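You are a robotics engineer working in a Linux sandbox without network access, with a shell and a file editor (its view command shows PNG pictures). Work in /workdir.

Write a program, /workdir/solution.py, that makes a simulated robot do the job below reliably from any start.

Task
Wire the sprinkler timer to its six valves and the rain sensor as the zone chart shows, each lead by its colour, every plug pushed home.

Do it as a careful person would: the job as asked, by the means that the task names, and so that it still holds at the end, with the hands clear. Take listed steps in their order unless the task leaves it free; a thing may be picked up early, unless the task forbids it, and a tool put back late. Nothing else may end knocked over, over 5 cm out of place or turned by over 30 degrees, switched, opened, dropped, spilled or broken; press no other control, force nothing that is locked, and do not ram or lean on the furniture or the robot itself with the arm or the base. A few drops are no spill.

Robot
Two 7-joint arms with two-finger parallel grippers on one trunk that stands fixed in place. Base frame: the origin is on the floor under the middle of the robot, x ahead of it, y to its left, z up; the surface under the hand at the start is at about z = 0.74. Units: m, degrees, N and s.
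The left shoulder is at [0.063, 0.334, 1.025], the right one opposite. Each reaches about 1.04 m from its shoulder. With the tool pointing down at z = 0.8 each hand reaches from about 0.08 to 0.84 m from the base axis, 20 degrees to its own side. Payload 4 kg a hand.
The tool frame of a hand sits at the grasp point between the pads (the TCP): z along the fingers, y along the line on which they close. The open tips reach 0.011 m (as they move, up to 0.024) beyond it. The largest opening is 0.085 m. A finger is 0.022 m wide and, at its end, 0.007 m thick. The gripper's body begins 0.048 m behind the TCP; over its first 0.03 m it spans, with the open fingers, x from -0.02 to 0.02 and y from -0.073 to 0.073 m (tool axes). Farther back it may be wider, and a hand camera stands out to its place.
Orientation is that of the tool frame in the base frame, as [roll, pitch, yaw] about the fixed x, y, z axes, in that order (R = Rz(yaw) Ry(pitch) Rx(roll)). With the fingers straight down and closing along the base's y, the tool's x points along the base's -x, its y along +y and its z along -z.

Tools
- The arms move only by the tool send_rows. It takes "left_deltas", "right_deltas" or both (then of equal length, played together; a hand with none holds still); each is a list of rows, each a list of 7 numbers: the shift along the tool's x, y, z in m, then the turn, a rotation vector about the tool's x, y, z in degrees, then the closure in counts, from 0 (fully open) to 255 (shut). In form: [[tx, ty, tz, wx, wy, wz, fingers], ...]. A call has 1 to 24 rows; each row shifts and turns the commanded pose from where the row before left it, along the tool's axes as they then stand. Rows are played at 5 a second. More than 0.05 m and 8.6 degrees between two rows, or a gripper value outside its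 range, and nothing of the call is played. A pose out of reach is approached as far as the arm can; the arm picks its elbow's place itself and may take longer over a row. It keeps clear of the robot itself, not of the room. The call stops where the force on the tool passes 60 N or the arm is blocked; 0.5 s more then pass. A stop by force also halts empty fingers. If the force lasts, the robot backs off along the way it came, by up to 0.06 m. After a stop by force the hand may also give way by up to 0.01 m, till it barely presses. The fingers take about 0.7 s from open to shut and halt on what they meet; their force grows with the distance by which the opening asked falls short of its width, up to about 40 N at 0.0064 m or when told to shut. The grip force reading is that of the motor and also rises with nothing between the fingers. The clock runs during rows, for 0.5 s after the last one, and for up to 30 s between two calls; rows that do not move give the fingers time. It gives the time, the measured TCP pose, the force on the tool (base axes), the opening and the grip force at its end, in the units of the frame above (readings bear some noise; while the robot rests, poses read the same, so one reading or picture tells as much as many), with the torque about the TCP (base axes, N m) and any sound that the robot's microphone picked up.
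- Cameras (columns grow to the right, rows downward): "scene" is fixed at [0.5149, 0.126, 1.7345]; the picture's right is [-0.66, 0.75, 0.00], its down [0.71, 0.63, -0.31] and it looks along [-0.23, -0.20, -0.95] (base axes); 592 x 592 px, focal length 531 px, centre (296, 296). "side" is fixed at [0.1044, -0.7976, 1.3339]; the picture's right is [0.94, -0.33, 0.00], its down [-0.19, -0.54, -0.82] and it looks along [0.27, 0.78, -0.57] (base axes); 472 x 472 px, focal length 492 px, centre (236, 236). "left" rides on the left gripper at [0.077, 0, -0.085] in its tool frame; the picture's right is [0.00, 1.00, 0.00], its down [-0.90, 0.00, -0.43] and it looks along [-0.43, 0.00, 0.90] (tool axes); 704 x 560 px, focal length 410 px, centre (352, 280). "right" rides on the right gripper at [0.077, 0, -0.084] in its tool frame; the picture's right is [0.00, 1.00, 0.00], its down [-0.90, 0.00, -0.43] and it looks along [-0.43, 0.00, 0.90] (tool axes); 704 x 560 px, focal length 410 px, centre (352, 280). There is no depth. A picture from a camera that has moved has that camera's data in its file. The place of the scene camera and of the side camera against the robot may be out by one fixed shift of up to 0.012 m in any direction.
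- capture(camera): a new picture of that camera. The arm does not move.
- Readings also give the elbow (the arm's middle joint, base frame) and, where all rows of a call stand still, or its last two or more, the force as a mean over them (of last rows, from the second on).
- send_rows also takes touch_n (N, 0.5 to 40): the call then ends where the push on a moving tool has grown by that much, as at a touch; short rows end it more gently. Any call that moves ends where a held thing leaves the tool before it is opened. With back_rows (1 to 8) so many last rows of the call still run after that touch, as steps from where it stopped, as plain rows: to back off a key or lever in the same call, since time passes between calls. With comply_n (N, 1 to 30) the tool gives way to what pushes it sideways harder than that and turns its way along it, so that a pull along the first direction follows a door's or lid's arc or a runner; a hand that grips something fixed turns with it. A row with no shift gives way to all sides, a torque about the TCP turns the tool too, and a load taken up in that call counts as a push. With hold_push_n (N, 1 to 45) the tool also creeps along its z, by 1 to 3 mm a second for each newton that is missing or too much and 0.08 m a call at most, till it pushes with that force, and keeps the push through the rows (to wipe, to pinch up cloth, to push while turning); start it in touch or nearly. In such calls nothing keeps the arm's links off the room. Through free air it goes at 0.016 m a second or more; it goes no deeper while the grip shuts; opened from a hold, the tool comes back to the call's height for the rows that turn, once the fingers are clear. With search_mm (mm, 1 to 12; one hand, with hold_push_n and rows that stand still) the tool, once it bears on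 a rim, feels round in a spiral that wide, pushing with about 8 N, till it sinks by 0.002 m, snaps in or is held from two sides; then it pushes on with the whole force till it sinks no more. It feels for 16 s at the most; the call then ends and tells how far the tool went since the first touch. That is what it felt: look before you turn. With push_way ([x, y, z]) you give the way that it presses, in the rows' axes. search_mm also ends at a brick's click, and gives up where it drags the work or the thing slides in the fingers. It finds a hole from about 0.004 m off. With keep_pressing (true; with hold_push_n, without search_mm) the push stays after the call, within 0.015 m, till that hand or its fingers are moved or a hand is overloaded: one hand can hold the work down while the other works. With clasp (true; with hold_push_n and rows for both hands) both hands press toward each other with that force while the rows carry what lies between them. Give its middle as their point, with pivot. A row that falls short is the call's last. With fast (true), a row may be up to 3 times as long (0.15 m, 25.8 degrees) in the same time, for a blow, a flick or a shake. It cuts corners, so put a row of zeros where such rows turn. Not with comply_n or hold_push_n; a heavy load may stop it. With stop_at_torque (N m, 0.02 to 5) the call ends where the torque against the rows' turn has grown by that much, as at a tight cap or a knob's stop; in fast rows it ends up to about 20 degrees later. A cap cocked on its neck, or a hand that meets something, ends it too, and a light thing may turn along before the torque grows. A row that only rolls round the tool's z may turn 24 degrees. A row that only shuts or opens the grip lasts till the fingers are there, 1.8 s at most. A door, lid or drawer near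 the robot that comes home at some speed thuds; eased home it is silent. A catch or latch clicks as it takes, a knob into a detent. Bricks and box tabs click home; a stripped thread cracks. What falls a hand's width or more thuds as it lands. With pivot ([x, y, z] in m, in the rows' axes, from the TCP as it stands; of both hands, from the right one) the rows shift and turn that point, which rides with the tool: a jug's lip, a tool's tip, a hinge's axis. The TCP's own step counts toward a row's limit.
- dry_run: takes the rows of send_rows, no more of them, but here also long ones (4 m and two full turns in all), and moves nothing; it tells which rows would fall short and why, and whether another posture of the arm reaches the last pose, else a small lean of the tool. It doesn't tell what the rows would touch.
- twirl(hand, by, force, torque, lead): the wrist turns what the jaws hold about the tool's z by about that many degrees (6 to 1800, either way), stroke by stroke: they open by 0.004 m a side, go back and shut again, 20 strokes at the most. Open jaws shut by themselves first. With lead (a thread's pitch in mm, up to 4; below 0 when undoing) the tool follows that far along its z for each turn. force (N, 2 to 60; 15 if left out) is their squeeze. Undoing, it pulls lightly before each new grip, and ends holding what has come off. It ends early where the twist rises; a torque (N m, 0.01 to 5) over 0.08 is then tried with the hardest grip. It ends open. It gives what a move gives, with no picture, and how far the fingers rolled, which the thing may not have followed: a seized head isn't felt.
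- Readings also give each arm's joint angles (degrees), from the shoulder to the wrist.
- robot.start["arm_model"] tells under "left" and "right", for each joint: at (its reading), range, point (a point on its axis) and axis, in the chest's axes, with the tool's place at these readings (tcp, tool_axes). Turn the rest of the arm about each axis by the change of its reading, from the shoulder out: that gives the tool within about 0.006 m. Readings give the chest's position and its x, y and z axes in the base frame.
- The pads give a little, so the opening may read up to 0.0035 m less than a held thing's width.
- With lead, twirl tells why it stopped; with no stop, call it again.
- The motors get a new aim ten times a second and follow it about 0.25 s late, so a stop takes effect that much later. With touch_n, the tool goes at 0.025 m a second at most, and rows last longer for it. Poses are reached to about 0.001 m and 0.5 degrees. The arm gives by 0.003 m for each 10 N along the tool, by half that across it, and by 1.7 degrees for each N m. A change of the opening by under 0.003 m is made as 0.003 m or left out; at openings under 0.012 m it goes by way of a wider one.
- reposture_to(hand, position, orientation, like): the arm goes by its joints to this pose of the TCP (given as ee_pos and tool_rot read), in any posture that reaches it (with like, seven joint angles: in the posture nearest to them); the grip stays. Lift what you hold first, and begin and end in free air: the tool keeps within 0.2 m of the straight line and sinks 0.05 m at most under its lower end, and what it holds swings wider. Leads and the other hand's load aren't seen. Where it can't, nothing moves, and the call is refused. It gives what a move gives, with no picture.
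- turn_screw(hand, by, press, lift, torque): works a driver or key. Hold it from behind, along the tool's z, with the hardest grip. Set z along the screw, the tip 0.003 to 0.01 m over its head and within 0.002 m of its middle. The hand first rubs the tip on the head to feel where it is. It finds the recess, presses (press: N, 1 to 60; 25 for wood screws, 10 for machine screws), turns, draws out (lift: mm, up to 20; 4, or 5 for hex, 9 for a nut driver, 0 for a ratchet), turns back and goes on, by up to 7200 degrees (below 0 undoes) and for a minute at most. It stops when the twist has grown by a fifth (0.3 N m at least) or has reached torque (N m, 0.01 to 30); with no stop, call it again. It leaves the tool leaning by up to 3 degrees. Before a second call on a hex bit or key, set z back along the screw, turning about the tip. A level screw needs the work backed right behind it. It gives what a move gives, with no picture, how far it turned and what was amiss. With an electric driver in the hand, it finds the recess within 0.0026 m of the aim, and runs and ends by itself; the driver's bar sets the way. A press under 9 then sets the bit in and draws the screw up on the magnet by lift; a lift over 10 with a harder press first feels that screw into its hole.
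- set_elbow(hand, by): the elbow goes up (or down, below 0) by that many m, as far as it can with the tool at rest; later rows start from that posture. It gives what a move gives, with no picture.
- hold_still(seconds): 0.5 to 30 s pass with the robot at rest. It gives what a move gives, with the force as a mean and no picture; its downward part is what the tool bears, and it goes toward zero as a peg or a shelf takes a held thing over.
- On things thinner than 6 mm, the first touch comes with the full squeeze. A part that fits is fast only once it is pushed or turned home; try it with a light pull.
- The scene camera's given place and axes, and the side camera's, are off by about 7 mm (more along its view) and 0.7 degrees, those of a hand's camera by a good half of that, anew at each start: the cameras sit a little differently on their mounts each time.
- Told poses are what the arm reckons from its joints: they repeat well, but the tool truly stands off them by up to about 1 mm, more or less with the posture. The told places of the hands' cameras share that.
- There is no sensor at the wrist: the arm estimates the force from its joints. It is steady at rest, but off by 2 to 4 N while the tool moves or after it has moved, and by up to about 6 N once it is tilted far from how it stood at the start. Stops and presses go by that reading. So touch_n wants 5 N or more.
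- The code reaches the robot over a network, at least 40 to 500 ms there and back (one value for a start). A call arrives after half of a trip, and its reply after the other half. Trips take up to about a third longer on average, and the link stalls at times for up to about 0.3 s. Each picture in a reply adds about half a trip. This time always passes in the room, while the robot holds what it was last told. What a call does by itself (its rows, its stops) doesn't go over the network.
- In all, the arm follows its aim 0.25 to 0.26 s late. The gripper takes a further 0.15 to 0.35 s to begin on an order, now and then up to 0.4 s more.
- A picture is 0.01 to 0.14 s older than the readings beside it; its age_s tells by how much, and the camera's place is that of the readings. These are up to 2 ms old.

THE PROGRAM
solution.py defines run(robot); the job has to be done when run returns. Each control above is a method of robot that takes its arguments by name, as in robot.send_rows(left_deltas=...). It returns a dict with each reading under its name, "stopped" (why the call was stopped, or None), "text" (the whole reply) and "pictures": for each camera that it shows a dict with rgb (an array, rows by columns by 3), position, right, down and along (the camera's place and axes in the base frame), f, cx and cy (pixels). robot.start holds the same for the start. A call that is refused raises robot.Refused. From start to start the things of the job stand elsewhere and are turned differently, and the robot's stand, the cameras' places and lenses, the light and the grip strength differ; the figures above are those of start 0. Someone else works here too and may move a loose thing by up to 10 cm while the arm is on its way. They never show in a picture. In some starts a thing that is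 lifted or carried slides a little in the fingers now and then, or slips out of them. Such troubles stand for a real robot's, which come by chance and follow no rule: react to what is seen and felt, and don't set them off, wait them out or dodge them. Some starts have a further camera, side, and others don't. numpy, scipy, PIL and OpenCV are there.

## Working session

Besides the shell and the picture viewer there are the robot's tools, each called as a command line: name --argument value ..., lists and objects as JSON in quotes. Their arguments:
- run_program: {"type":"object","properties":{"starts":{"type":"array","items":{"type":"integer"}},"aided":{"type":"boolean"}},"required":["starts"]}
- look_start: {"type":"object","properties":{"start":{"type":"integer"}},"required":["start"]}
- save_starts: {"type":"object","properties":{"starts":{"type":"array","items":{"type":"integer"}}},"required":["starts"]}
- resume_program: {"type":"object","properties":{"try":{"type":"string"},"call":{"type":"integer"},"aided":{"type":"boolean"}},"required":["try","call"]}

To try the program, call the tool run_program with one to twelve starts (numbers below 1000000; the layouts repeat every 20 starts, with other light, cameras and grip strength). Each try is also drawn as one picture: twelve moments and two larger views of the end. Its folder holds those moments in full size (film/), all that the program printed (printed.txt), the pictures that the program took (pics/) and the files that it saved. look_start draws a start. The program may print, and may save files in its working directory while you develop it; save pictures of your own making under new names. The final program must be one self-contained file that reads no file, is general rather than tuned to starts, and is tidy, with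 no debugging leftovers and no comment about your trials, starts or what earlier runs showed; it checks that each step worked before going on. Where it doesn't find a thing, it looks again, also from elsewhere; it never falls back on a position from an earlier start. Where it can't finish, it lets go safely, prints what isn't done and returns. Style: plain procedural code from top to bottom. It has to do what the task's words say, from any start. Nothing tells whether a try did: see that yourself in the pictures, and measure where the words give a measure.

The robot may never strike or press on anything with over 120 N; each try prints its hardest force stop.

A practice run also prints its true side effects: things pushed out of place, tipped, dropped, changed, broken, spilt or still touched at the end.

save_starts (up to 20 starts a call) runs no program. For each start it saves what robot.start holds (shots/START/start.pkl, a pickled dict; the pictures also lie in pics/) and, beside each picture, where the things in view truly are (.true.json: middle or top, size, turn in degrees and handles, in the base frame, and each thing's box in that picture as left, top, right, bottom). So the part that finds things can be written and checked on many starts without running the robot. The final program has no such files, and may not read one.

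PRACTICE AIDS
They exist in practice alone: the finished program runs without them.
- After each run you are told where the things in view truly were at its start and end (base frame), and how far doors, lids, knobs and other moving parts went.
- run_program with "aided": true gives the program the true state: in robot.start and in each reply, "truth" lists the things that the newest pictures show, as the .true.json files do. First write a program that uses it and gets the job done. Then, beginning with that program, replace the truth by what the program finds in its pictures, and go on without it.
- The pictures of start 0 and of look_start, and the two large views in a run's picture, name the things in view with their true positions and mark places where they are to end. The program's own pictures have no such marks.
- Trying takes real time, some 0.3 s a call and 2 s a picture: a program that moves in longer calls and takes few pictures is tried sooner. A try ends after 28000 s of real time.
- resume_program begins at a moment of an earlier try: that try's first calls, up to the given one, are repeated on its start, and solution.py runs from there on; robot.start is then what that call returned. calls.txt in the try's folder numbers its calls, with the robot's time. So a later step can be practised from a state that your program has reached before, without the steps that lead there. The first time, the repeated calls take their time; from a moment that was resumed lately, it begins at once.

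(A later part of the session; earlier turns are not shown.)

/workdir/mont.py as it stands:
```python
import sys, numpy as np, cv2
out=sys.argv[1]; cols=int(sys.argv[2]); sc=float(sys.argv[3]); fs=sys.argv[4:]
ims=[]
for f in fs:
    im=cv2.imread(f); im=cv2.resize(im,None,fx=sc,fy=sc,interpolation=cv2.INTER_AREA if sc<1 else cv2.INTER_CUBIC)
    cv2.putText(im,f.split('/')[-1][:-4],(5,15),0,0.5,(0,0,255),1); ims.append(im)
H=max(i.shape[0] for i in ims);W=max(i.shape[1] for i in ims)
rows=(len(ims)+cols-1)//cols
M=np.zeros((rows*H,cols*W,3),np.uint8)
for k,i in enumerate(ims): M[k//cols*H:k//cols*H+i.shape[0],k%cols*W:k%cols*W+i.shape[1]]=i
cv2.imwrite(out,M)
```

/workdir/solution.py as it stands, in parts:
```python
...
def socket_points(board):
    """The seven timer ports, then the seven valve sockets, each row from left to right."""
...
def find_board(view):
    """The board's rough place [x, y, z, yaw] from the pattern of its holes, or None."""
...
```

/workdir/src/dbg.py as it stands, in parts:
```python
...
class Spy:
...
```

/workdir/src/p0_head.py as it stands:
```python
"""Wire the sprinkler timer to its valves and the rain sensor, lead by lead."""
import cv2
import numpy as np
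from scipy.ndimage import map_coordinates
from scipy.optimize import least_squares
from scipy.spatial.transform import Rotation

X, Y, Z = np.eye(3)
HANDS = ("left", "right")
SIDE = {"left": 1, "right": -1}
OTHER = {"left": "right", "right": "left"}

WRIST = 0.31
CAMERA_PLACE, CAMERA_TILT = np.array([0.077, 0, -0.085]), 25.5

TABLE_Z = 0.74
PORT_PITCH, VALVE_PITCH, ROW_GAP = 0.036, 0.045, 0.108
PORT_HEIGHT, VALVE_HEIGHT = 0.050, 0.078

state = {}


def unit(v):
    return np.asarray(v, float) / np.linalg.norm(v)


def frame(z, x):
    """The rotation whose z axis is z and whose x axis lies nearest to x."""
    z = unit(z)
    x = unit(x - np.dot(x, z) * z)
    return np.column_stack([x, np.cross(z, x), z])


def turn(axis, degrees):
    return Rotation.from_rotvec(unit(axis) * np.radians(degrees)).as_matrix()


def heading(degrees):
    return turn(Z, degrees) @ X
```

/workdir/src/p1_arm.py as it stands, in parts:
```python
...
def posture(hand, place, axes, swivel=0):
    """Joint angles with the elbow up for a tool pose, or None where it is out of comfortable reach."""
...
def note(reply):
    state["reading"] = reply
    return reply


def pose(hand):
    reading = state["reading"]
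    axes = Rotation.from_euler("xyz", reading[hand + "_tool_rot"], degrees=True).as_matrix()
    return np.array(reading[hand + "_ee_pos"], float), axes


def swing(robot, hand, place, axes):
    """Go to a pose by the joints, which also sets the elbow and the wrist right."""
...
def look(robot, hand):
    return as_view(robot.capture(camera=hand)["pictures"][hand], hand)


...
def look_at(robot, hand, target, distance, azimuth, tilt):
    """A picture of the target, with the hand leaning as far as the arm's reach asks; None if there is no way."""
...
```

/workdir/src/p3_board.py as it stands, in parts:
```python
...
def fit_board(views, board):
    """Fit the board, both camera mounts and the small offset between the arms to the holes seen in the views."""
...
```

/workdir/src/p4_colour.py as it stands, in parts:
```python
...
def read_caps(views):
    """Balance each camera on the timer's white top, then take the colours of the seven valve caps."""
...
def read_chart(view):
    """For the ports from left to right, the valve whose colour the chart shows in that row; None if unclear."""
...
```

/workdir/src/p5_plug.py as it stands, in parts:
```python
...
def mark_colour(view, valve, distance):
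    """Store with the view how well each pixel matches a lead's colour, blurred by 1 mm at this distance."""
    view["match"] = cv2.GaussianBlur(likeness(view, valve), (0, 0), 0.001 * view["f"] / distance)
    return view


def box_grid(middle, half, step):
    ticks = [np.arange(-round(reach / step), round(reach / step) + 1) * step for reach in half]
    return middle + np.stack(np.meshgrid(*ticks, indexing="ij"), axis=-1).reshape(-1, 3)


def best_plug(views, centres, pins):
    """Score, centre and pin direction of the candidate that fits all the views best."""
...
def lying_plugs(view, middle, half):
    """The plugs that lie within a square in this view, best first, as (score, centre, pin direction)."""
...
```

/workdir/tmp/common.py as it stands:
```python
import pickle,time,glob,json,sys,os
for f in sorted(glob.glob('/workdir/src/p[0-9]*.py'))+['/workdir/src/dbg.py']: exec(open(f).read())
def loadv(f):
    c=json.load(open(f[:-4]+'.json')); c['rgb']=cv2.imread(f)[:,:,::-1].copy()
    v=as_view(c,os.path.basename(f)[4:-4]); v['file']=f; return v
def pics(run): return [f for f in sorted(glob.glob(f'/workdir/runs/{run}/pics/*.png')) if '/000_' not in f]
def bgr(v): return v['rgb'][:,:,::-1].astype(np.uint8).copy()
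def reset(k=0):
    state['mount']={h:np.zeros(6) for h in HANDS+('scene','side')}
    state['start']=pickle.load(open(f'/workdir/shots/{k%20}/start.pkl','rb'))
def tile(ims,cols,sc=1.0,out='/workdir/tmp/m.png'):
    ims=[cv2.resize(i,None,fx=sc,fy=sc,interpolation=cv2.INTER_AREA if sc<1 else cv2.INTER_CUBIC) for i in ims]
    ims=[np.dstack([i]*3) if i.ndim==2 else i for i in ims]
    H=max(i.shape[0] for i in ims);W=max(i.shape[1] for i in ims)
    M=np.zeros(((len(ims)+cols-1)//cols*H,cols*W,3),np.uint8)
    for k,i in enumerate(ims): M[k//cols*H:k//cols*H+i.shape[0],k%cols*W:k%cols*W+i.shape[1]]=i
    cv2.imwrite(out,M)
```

View /workdir/tmp/m.png

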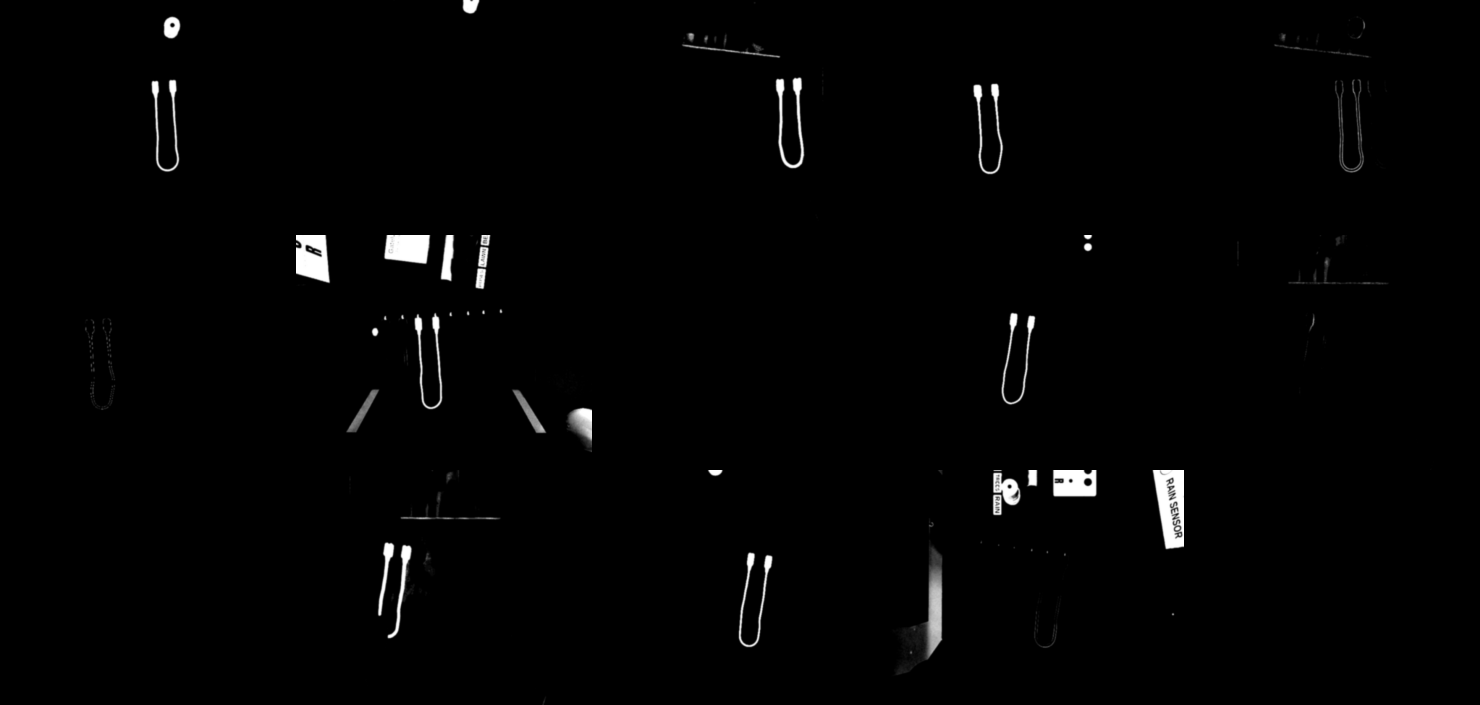

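```bash
cd /workdir && cat >> src/p1_arm.py <<'EOF'

def move(robot, goals, speed=0.15, **options):
    """Take the hands in straight lines to their goals, {hand: (place, axes)}, starting and ending gently."""
    paths = {}
    for hand, (place, axes) in goals.items():
        now_place, now_axes = pose(hand)
        paths[hand] = now_axes, place - now_place, Rotation.from_matrix(now_axes.T @ axes).as_rotvec()
    steps = max(max(np.linalg.norm(shift) / (0.2 * speed), np.degrees(np.linalg.norm(twist)) / 5.3)
                for _, shift, twist in paths.values())
    done = (1 - np.cos(np.linspace(0, np.pi, int(steps) + 2))) / 2
    rows = {hand: [[*map(float, shift * share @ axes @ Rotation.from_rotvec(twist * before).as_matrix()),
                    *map(float, np.degrees(twist * share)), state["fingers"][hand]]
                   for before, share in zip(done, np.diff(done))]
            for hand, (axes, shift, twist) in paths.items()}
    for first in range(0, len(done) - 1, 24):
        reply = note(robot.send_rows(**{hand + "_deltas": rows[hand][first:first + 24] for hand in rows}, **options))
        if reply["stopped"]:
            return False
    return all(np.linalg.norm(pose(hand)[0] - goals[hand][0]) < 0.03 for hand in goals)


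def move_exactly(robot, hand, place, axes, speed=0.15):
    for _ in range(3):
        if not move(robot, {hand: (place, axes)}, speed):
            return False
        if np.linalg.norm(pose(hand)[0] - place) < 0.0009:
            break
    return np.linalg.norm(pose(hand)[0] - place) < 0.003


def set_fingers(robot, hand, closure):
    state["fingers"][hand] = closure
    note(robot.send_rows(**{hand + "_deltas": [[0, 0, 0, 0, 0, 0, closure]]}))


def has_plug(hand):
    return state["fingers"][hand] == SHUT and 0.011 < state["reading"][hand + "_width"] < 0.015

EOF
sed -i 's/^WRIST = 0.31$/WIDE, HALF_OPEN, NARROW, SHUT = 60, 120, 175, 255\nWRIST = 0.31/' src/p0_head.py
cat > src/t_full.py <<'EOF'
def front_grip(centre, pin, approach):
    return centre + 0.014 * pin - 0.0185 * approach, frame(approach, pin)


def rear_grip(centre, pin, camera_side):
    return centre - 0.0225 * pin, frame(pin, camera_side)


def shifted(tool_pose, shift):
    return tool_pose[0] + shift, tool_pose[1]


def survey(robot):
    swing(robot,'right',np.array([0.42,-0.42,1.05]),frame(-Z,X))
    v=look_at(robot,'left',np.array([0.43,-0.04,0.80]),0.42,180,25)
    b=find_board(v); print('BOARD',b)
    c=np.array([b[0],b[1],0.80])
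    chart=look_at(robot,'left',c+0.26*X+0.05*Z,0.42,180,50)
    vs=[v]+[look_at(robot,'left',c,0.31,az,25) for az in (-90,0,90)]
    swing(robot,'left',np.array([0.42,0.36,1.10]),frame(-Z,X))
    vs+=[look_at(robot,'right',c,0.31,az,25) for az in (-90,0,90)]
    print(fit_board(vs+[chart],b),state['board'],state['mount'])
    read_caps(vs)
    state['chart']=read_chart(chart); print(state['chart'])


def pick(robot,A,valve):
    s=SIDE[A]; b=state['board'][A]
    swing(robot,A,np.array([b[0],b[1]+0.20*s,1.0]),frame(-Z,-s*Y))
    set_fingers(robot,A,NARROW)
    v=mark_colour(look(robot,A),valve,0.35)
    plugs=lying_plugs(v,np.array([b[0],b[1]+0.33*s,b[2]+0.0155]),0.22); print('PLUGS',plugs)
    _,c,a=max(plugs,key=lambda p:p[1][0]*(1 if p[1][0]<0.45 else -1))
    move(robot,{A:shifted(front_grip(c,a,-Z),0.09*Z)})
    v2=mark_colour(look(robot,A),valve,0.2)
    sc,c2,a2=lying_plugs(v2,c,0.012)[0]; print('NEAR',sc,c2,a2,(c2-c)*1000)
    g=front_grip(c2,a2,-Z)
    move_exactly(robot,A,*shifted(g,0.018*Z))
    move(robot,{A:shifted(g,-0.004*Z)},0.02,touch_n=6)
    print('TOUCH',(pose(A)[0]-g[0])*1000)
    move(robot,{A:shifted(pose(A),0.003*Z)},0.02)
    set_fingers(robot,A,SHUT)
    move(robot,{A:shifted(pose(A),0.32*Z-0.02*a2)},0.12)
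    move(robot,{A:(np.array([0.40,0.2*s,1.21]),pose(A)[1])},0.12)
    return has_plug(A)


def handover(robot,A,B,c,a):
    s=SIDE[A]
    g=rear_grip(c,a,X)
    state['fingers'][B]=HALF_OPEN
    move_exactly(robot,B,*shifted(g,-0.06*a))
    look(robot,B)
    move_exactly(robot,B,*g,speed=0.06)
    set_fingers(robot,B,SHUT); print('   forceA',state['reading'][A+'_contact_force'])
    set_fingers(robot,A,NARROW)
    move(robot,{A:shifted(pose(A),0.11*s*Y+0.02*a)},0.12)
    look(robot,B)
    return has_plug(B)


def catch(robot,A,B,valve,top):
    s=SIDE[A]
    guess=top+[-0.05,0,-0.29]
    g=front_grip(guess,-Z,-s*Y)
    state['fingers'][A]=0
    move(robot,{A:shifted(g,0.11*s*Y+0.07*Z)})
    note(robot.hold_still(seconds=1))
    v1=mark_colour(look(robot,A),valve,0.2)
    move(robot,{A:shifted(g,0.06*s*Y)},0.1)
    v2=mark_colour(look(robot,A),valve,0.18)
    look(robot,B)
    pins=[unit([i,0,-1]) for i in (-0.15,-0.07,0,0.07,0.15)]
    sc,c,a=best_plug([v1,v2],box_grid(guess,(0.04,0.04,0.03),0.002),pins)
    print('DANGLE',sc,c,a,None if c is None else (c-top))
    if sc<0.6: c=top+state.get('hang',guess-top)
    else: state['hang']=(c-top)*[1,0,1]
    g=front_grip(c,-Z,-s*Y)
    state['fingers'][A]=WIDE
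    move_exactly(robot,A,*g,speed=0.08)
    set_fingers(robot,A,SHUT)
    look(robot,A)
    return has_plug(A)


def insert(robot,B,socket,ahead):
    g=rear_grip(socket+0.012*Z,-Z,ahead)
    look(robot,B)
    move_exactly(robot,B,*shifted(g,0.014*Z),speed=0.08)
    r=note(robot.send_rows(**{B+'_deltas':[[0,0,0,0,0,0,SHUT]]*3},hold_push_n=35,search_mm=5))
    print('SEAT',(pose(B)[0]-g[0])*1000,'snap' in r['text'])
    look(robot,B)
    set_fingers(robot,B,NARROW)
    move(robot,{B:shifted(pose(B),0.03*Z)},0.06)
    move(robot,{B:shifted(pose(B),0.12*Z)},0.12)
    return 'snap' in r['text']


def wire(robot,A,valve,hook):
    B=OTHER[A]; s=SIDE[A]
    state['colour']=['red','green','yellow','blue','orange','purple','white'][valve]
    print('==== LEAD',state['colour'])
    P=socket_points(state['board'][B]); port=P[state['chart'].index(valve)]; sock=P[7+valve]
    ahead=heading(state['board'][B][3])
    H=np.array([0.43,0.06*s,1.22]); a=turn(Y,-30)@-Z
    swing(robot,B,*shifted(rear_grip(H,a,X),-0.22*s*Y-0.05*a))
    if not pick(robot,A,valve): return False
    if not swing(robot,A,*front_grip(H,a,-s*Y)): return False
    if not handover(robot,A,B,H,a): return False
    if not catch(robot,A,B,valve,H): return False
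    a2=turn(Y,-30)@-Z if hook else -Z
    W=np.array([port[0]-0.09,port[1]+0.12*s,1.0])
    move(robot,{B:rear_grip(port+0.12*Z,-Z,ahead),A:front_grip(W,-Z,-s*Y)},0.1)
    if not insert(robot,B,port,ahead): return False
    H2=np.array([port[0]-(0.0 if hook else 0.09),port[1]+0.02*s,0.98])
    move(robot,{B:shifted(rear_grip(H2,a2,X),-0.08*a2-0.04*s*Y+0.03*Z)})
    move_exactly(robot,A,*front_grip(H2,a2,-s*Y),speed=0.08)
    if not handover(robot,A,B,H2,a2): return False
    move(robot,{A:shifted(pose(A),0.1*s*Y+0.08*Z)})
    move(robot,{B:rear_grip(sock+0.10*Z,-Z,ahead)},0.08)
    ok=insert(robot,B,sock,ahead)
    move(robot,{B:(np.array([port[0]-0.02,state['board'][B][1],1.05]),pose(B)[1])})
    look(robot,B)
    if 'side' in state['start']['pictures']: robot.capture(camera='side')
    return ok


def run(robot):
    robot=Spy(robot)
    state.update(start=robot.start, reading=robot.start, mount={h:np.zeros(6) for h in HANDS},fingers={h:0 for h in HANDS})
    hook=robot.start['left_ee_pos'][0]>0.42
    print('HOOK',hook)
    survey(robot)
    for A,valve in (('right',4),('right',1),('right',5),('left',3),('left',2),('left',6),('left',0)):
        if not wire(robot,A,valve,hook): print('FAILED'); break
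EOF
cat > mk.sh <<'EOF'
#!/bin/bash
cd /workdir; cat src/p[0-9]*.py src/dbg.py "$@" > solution.py; python -m py_compile solution.py
EOF
chmod +x mk.sh; ./mk.sh src/t_full.py
cat > tmp/t2.py <<'EOF'
exec(open('/workdir/tmp/common.py').read()); exec(open('/workdir/src/t_full.py').read())
reset(0)
for A in HANDS:
    s=SIDE[A];B=OTHER[A]
    H=np.array([0.43,0.06*s,1.22]); a=turn(Y,-30)@-Z; print(a)
    print('Bwait',posture(B,*shifted(rear_grip(H,a,X),-0.22*s*Y-0.05*a)))
    print('B',posture(B,*rear_grip(H,a,X)),posture(B,*shifted(rear_grip(H,a,X),-0.06*a)))
    print('Alift',posture(A,np.array([0.40,0.2*s,1.21]),frame(-Z,-s*Y)))
    for sw in (0,-25,25): print('A',posture(A,*front_grip(H,a,-s*Y),sw))
    g=front_grip(H+[-0.05,0,-0.29],-Z,-s*Y)
    print('Acatch',posture(A,*g),posture(A,*shifted(g,0.11*s*Y+0.07*Z)))
EOF
python tmp/t2.py
```

```text
[ 0.5    0.    -0.866]
Bwait [ 43.2307  -6.5826   0.      76.5259  20.0521  87.4154 -40.091 ]
B [ 62.2161  19.1007   0.      55.1843  26.2582  90.5868 -58.3913] [ 65.7779  20.2366   0.      43.3584  27.7425 101.6274 -56.506 ]
Alift [ 20.6715   8.1421   0.      67.4817  -0.0017 104.3839  69.3233]
A [ -8.9291  20.6553   0.     111.4951 -84.0261  96.7364 -17.5542]
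A [-27.7465  22.9614 -25.     110.8223 -80.0059  87.083  -18.8156]
A [ 10.066   21.4433  25.     112.1767 -87.4869 105.8364 -16.8436]
Acatch [-10.4907  61.2404   0.     126.7517 -79.614   88.5517   7.8511] [-27.8946  49.5969   0.     122.905  -62.3139  93.504   -6.6441]
[ 0.5    0.    -0.866]
Bwait [ 43.1694  -6.6002   0.      76.5395  20.0262  87.4051 -40.0414]
B [ 62.1903  19.0685   0.      55.2377  26.2472  90.5628 -58.3845] [ 65.7542  20.2007   0.      43.4171  27.73   101.6033 -56.5041]
Alift [ 20.7356   8.1484   0.      67.4702   0.004  104.3843  69.2695]
A [ -8.8652  20.6354   0.     111.5096 -84.0584  96.6951 -17.552 ]
A [-27.6875  22.9366 -25.     110.8427 -80.0409  87.0451 -18.8077]
A [ 10.1336  21.4272  25.     112.1859 -87.5215 105.7898 -16.8481]
Acatch [-10.4177  61.2298   0.     126.7636 -79.6735  88.5554   7.8644] [-27.8351  49.5799   0.     122.9412 -62.3584  93.4834  -6.6214]
```

run_program --starts '[0,10]' --aided true

```text
start 0: the program ran to its end; ended at 99 s after 44 calls; force stops 0; side effects: sz orange lead b is still touched; picture: runs/010_start0/film.png
truly, at the start (base frame, m): orange lead middle [0.365, -0.431, 0.752]; orange plug middle [0.342, -0.331, 0.755], turned -159.0 degrees; orange plug middle [0.378, -0.33, 0.755], turned -51.0 degrees; yellow lead middle [0.319, 0.238, 0.752]; yellow plug middle [0.301, 0.138, 0.755], turned -106.0 degrees; yellow plug middle [0.337, 0.138, 0.755], turned -66.0 degrees; red lead middle [0.387, 0.239, 0.752]; red plug middle [0.369, 0.138, 0.755], turned -49.0 degrees; red plug middle [0.405, 0.138, 0.755], turned -82.0 degrees; white lead middle [0.454, 0.239, 0.752]; white plug middle [0.437, 0.138, 0.755], turned -72.0 degrees; white plug middle [0.473, 0.139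, 0.755], turned -30.0 degrees; green lead middle [0.433, -0.427, 0.752]; green plug middle [0.41, -0.328, 0.755], turned -74.0 degrees; green plug middle [0.446, -0.326, 0.755], turned 5.0 degrees; blue lead middle [0.523, 0.239, 0.752]
truly, at the end (base frame, m): orange lead middle [0.41, -0.28, 1.047]; orange plug middle [0.394, -0.293, 0.867], turned 84.0 degrees; orange plug middle [0.4, -0.212, 1.189], turned 179.0 degrees; yellow lead middle [0.319, 0.238, 0.752]; yellow plug middle [0.301, 0.138, 0.755], turned -106.0 degrees; yellow plug middle [0.337, 0.138, 0.755], turned -66.0 degrees; red lead middle [0.387, 0.239, 0.752]; red plug middle [0.369, 0.138, 0.755], turned -49.0 degrees; red plug middle [0.405, 0.138, 0.755], turned -82.0 degrees; white lead middle [0.454, 0.239, 0.752]; white plug middle [0.437, 0.138, 0.755], turned -72.0 degrees; white plug middle [0.473, 0.139, 0.755], turned -30.0 degrees; green lead middle [0.433, -0.427, 0.752]; green plug middle [0.41, -0.328, 0.755], turned -115.0 degrees; green plug middle [0.446, -0.326, 0.755], turned -67.0 degrees; blue lead middle [0.523, 0.239, 0.752]
, array([-0.0523,  0.9986,  0.    ])), (np.float64(0.9525666612685714), array([ 0.3766, -0.3314,  0.755 ]), array([-0.0523,  0.9986,  0.    ]))]
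  #31 81.7 send r [0.3755, -0.3174, 0.8634] [-180, 0, 93] F [-0.5, -1.7, -0.4] w 0.0265 q [2, 18, 0, 126, 0, 37, 90] 
  #32 capture right
        T [([0.342, -0.331, 0.755], 90), ([0.378, -0.33, 0.755], 90)]
NEAR 0.9513752265253879 [ 0.3766 -0.3314  0.755 ] [-0.0523  0.9986  0.    ] [0. 0. 0.]
  #33 83.8 send r [0.3764, -0.3172, 0.7907] [-180, 0, 93] F [1.5, -0.2, 0.5] w 0.0265 q [2, 29, -1, 130, 1, 21, 90] 
  #34 84.9 send r [0.3763, -0.3175, 0.7924] [180, 0, 93] F [0.5, -0.8, 0.9] w 0.0265 q [1, 28, -1, 130, 1, 21, 90] 
  #35 86.0 send r [0.3754, -0.317, 0.791] [-180, 0, 93] F [0.6, -1.0, 0.9] w 0.0265 q [2, 29, -1, 130, 1, 21, 90] 
  #36 88.5 send r [0.3758, -0.3181, 0.7727] [-180, 0, 93] F [1.0, 1.8, 0.6] w 0.0265 q [2, 32, -1, 131, 1, 18, 90] ["stopped in row 6 (right hand): the force on the tool changed by as much as was asked; the commanded pose now lies on the row's line, as far "]
TOUCH [-0.0459 -0.7253 -0.8457]
  #37 89.5 send r [0.3758, -0.3182, 0.7759] [-180, 0, 93] F [0.4, 0.4, -0.8] w 0.0265 q [2, 31, -1, 131, 2, 18, 89] 
  #38 90.9 send r [0.3753, -0.3174, 0.7757] [-180, 0, 93] F [0.2, -0.2, -0.1] w 0.0131 q [1, 31, -1, 130, 1, 18, 90] 
  #39 94.6 send r [0.377, -0.3381, 1.0957] [-180, 0, 93] F [0.5, -0.3, -2.3] w 0.0131 q [-4, 1, -2, 96, 0, 83, 95] 
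  #40 97.1 send r [0.3992, -0.1993, 1.2098] [-180, 0, 93] F [0.4, 0.0, -0.5] w 0.0131 q [11, 9, -13, 67, 2, 105, 70] 
   REFUSED reposture_to it found no way there; nothing moved {'hand': 'right', 'position': array([ 0.44, -0.08,  1.21]), 'like': array([ -8.87,  20.64,   0.  , 111.51, -84.06,  96.7 , -17.55]), 'orientation': array([-90.,  60.,   0.])}
   REFUSED reposture_to it found no way there; nothing moved {'hand': 'right', 'position': array([ 0.44, -0.08,  1.21]), 'like': array([-27.69,  22.94, -25.  , 110.84, -80.04,  87.05, -18.81]), 'orientation': array([-90.,  60.,   0.])}
   REFUSED reposture_to it found no way there; nothing moved {'hand': 'right', 'position': array([ 0.44, -0.08,  1.21]), 'like': array([ 10.13,  21.43,  25.  , 112.19, -87.52, 105.79, -16.85]), 'orientation': array([-90.,  60.,   0.])}
   REFUSED reposture_to it found no way there; nothing moved {'hand': 'right', 'position': array([ 0.44, -0.08,  1.21]), 'like': array([-44.37,  29.49, -50.  , 110.31, -73.81,  74.57, -21.6 ]), 'orientation': array([-90.,  60.,   0.])}
FAILED

start 10: the program ran to its end; ended at 110 s after 58 calls; force stops 1, the hardest at 60 N; side effects: sz orange lead b is still touched; sz orange lead is still touched; picture: runs/010_start10/film.png
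truly, at the start (base frame, m): orange lead middle [0.322, -0.404, 0.752]; orange plug middle [0.317, -0.302, 0.755], turned -169.0 degrees; orange plug middle [0.353, -0.306, 0.755], turned -62.0 degrees; yellow lead middle [0.301, 0.25, 0.752]; yellow plug middle [0.281, 0.15, 0.755], turned -106.0 degrees; yellow plug middle [0.317, 0.149, 0.755], turned -71.0 degrees; red lead middle [0.369, 0.249, 0.752]; red plug middle [0.349, 0.149, 0.755], turned -50.0 degrees; red plug middle [0.385, 0.149, 0.755], turned -83.0 degrees; white lead middle [0.437, 0.249, 0.752]; white plug middle [0.417, 0.148, 0.755], turned -73.0 degrees; white plug middle [0.453, 0.148, 0.755], turned -31.0 degrees; green lead middle [0.389, -0.413, 0.752]; green plug middle [0.385, -0.311, 0.755], turned -85.0 degrees; green plug middle [0.421, -0.316, 0.755], turned -6.0 degrees; blue lead middle [0.505, 0.247, 0.752]
truly, at the end (base frame, m): orange lead middle [0.405, -0.058, 1.106]; orange plug middle [0.404, -0.039, 0.926], turned 4.0 degrees; orange plug middle [0.432, -0.06, 1.217], turned 90.0 degrees; yellow lead middle [0.301, 0.25, 0.752]; yellow plug middle [0.281, 0.15, 0.755], turned -106.0 degrees; yellow plug middle [0.317, 0.149, 0.755], turned -71.0 degrees; red lead middle [0.369, 0.249, 0.752]; red plug middle [0.349, 0.149, 0.755], turned -50.0 degrees; red plug middle [0.385, 0.149, 0.755], turned -83.0 degrees; white lead middle [0.437, 0.249, 0.752]; white plug middle [0.417, 0.148, 0.755], turned -73.0 degrees; white plug middle [0.453, 0.148, 0.755], turned -31.0 degrees; green lead middle [0.389, -0.413, 0.752]; green plug middle [0.385, -0.311, 0.755], turned -129.0 degrees; green plug middle [0.421, -0.316, 0.755], turned 70.0 degrees; blue lead middle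 [0.505, 0.247, 0.752]
n': array([ 0.44, -0.08,  1.21]), 'like': array([ -8.91,  20.62,   0.  , 111.56, -84.04,  96.72, -17.52]), 'orientation': array([-90.,  60.,   0.])}
  #39 90.7 repo r [0.4371, -0.0786, 1.2076] [-90, 60, 0] F [0.7, -3.1, 2.3] w 0.0129 q [-28, 23, -25, 111, -80, 87, -18] 
  #40 92.9 send l [0.3882, -0.0608, 1.2906] [-180, -30, 0] F [2.6, -1.2, 0.5] w 0.0451 q [59, 21, -15, 43, 35, 104, -60] 
  #41 93.7 send l [0.3894, -0.0593, 1.292] [-180, -30, 0] F [2.6, -2.1, 0.5] w 0.0451 q [58, 21, -14, 43, 35, 104, -59] 
  #42 94.4 send l [0.3888, -0.0602, 1.2918] [180, -30, 0] F [1.8, -1.6, 1.1] w 0.0451 q [58, 21, -15, 43, 34, 103, -60] 
  #43 capture left
        T [([0.391, -0.01, 0.933], 3), ([0.431, -0.051, 1.218], 30)]
  #44 96.3 send l [0.4182, -0.0596, 1.2393] [-180, -30, 0] F [3.1, -1.4, 1.4] w 0.0451 q [54, 20, -14, 54, 32, 93, -62] 
  #45 98.2 send l [0.4193, -0.0553, 1.2401] [-180, -30, 1] F [1.4, 4.0, 1.2] w 0.0129 q [54, 20, -14, 55, 32, 93, -62] 
   forceA [2.5, -10.3, 0.3]
  #46 99.5 send r [0.4375, -0.0782, 1.2076] [-90, 60, 0] F [1.6, -3.7, 1.4] w 0.0269 q [-27, 23, -25, 111, -80, 87, -19] 
  #47 101.1 send r [0.4472, -0.1888, 1.1908] [-90, 60, 0] F [0.3, -2.4, 1.9] w 0.0269 q [-37, 28, -19, 105, -70, 99, -18] 
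  #48 capture left
        T [([0.408, -0.039, 0.926], 5), ([0.432, -0.06, 1.217], 30)]
  #49 103.4 send r [0.3796, -0.1876, 0.9857] [-82, 90, 8] F [-0.7, -3.2, 2.9] w 0.0851 q [-36, 51, -11, 123, -60, 86, -10] 
  #51 capture right
        T [([0.399, -0.038, 0.926], 4), ([0.432, -0.06, 1.217], 30)]
  #52 106.6 send r [0.3793, -0.1383, 0.9153] [31, 90, 121] F [0.6, -1.9, 2.2] w 0.0851 q [-30, 63, -13, 124, -66, 78, 0] 
  #53 capture right
        T [([0.397, -0.06, 0.925], 1), ([0.432, -0.06, 1.217], 30)]
  #54 capture left
        T [([0.394, -0.053, 0.925], 1), ([0.432, -0.06, 1.217], 30)]
DANGLE 0.7278853126156157 [ 0.398 -0.07   0.926] [ 0.0698  0.     -0.9976] [-0.032 -0.01  -0.294]
  #55 108.5 send r [0.3958, -0.0923, 0.9135] [148, 89, -122] F [-0.2, -3.6, 1.9] w 0.0652 q [-24, 63, -16, 123, -74, 74, 0] ['stops so far: 1, the hardest at 60 N', 'stopped in row 4 (right hand): the force on the tool passed its limit at 60 N (the readings are from after the stop); the commanded pose is ']
  #56 110.2 send r [0.3956, -0.0931, 0.9137] [147, 89, -123] F [0.0, -3.1, 1.6] w 0.0 q [-24, 63, -16, 123, -73, 74, 0] ['stops so far: 1, the hardest at 60 N']
  #57 capture right
        T [([0.403, -0.038, 0.926], 5), ([0.432, -0.06, 1.217], 30)]
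FAILED
```

```bash
cd /workdir && ls runs/010_start10/pics/*.png | tail -8; python mont.py tmp/m.png 3 0.72 $(ls runs/010_start10/pics/*.png | tail -6)
```

```text
runs/010_start10/pics/040_right.png
runs/010_start10/pics/043_right.png
runs/010_start10/pics/058_left.png
runs/010_start10/pics/064_left.png
runs/010_start10/pics/068_right.png
runs/010_start10/pics/070_right.png
runs/010_start10/pics/071_left.png
runs/010_start10/pics/075_right.png
```

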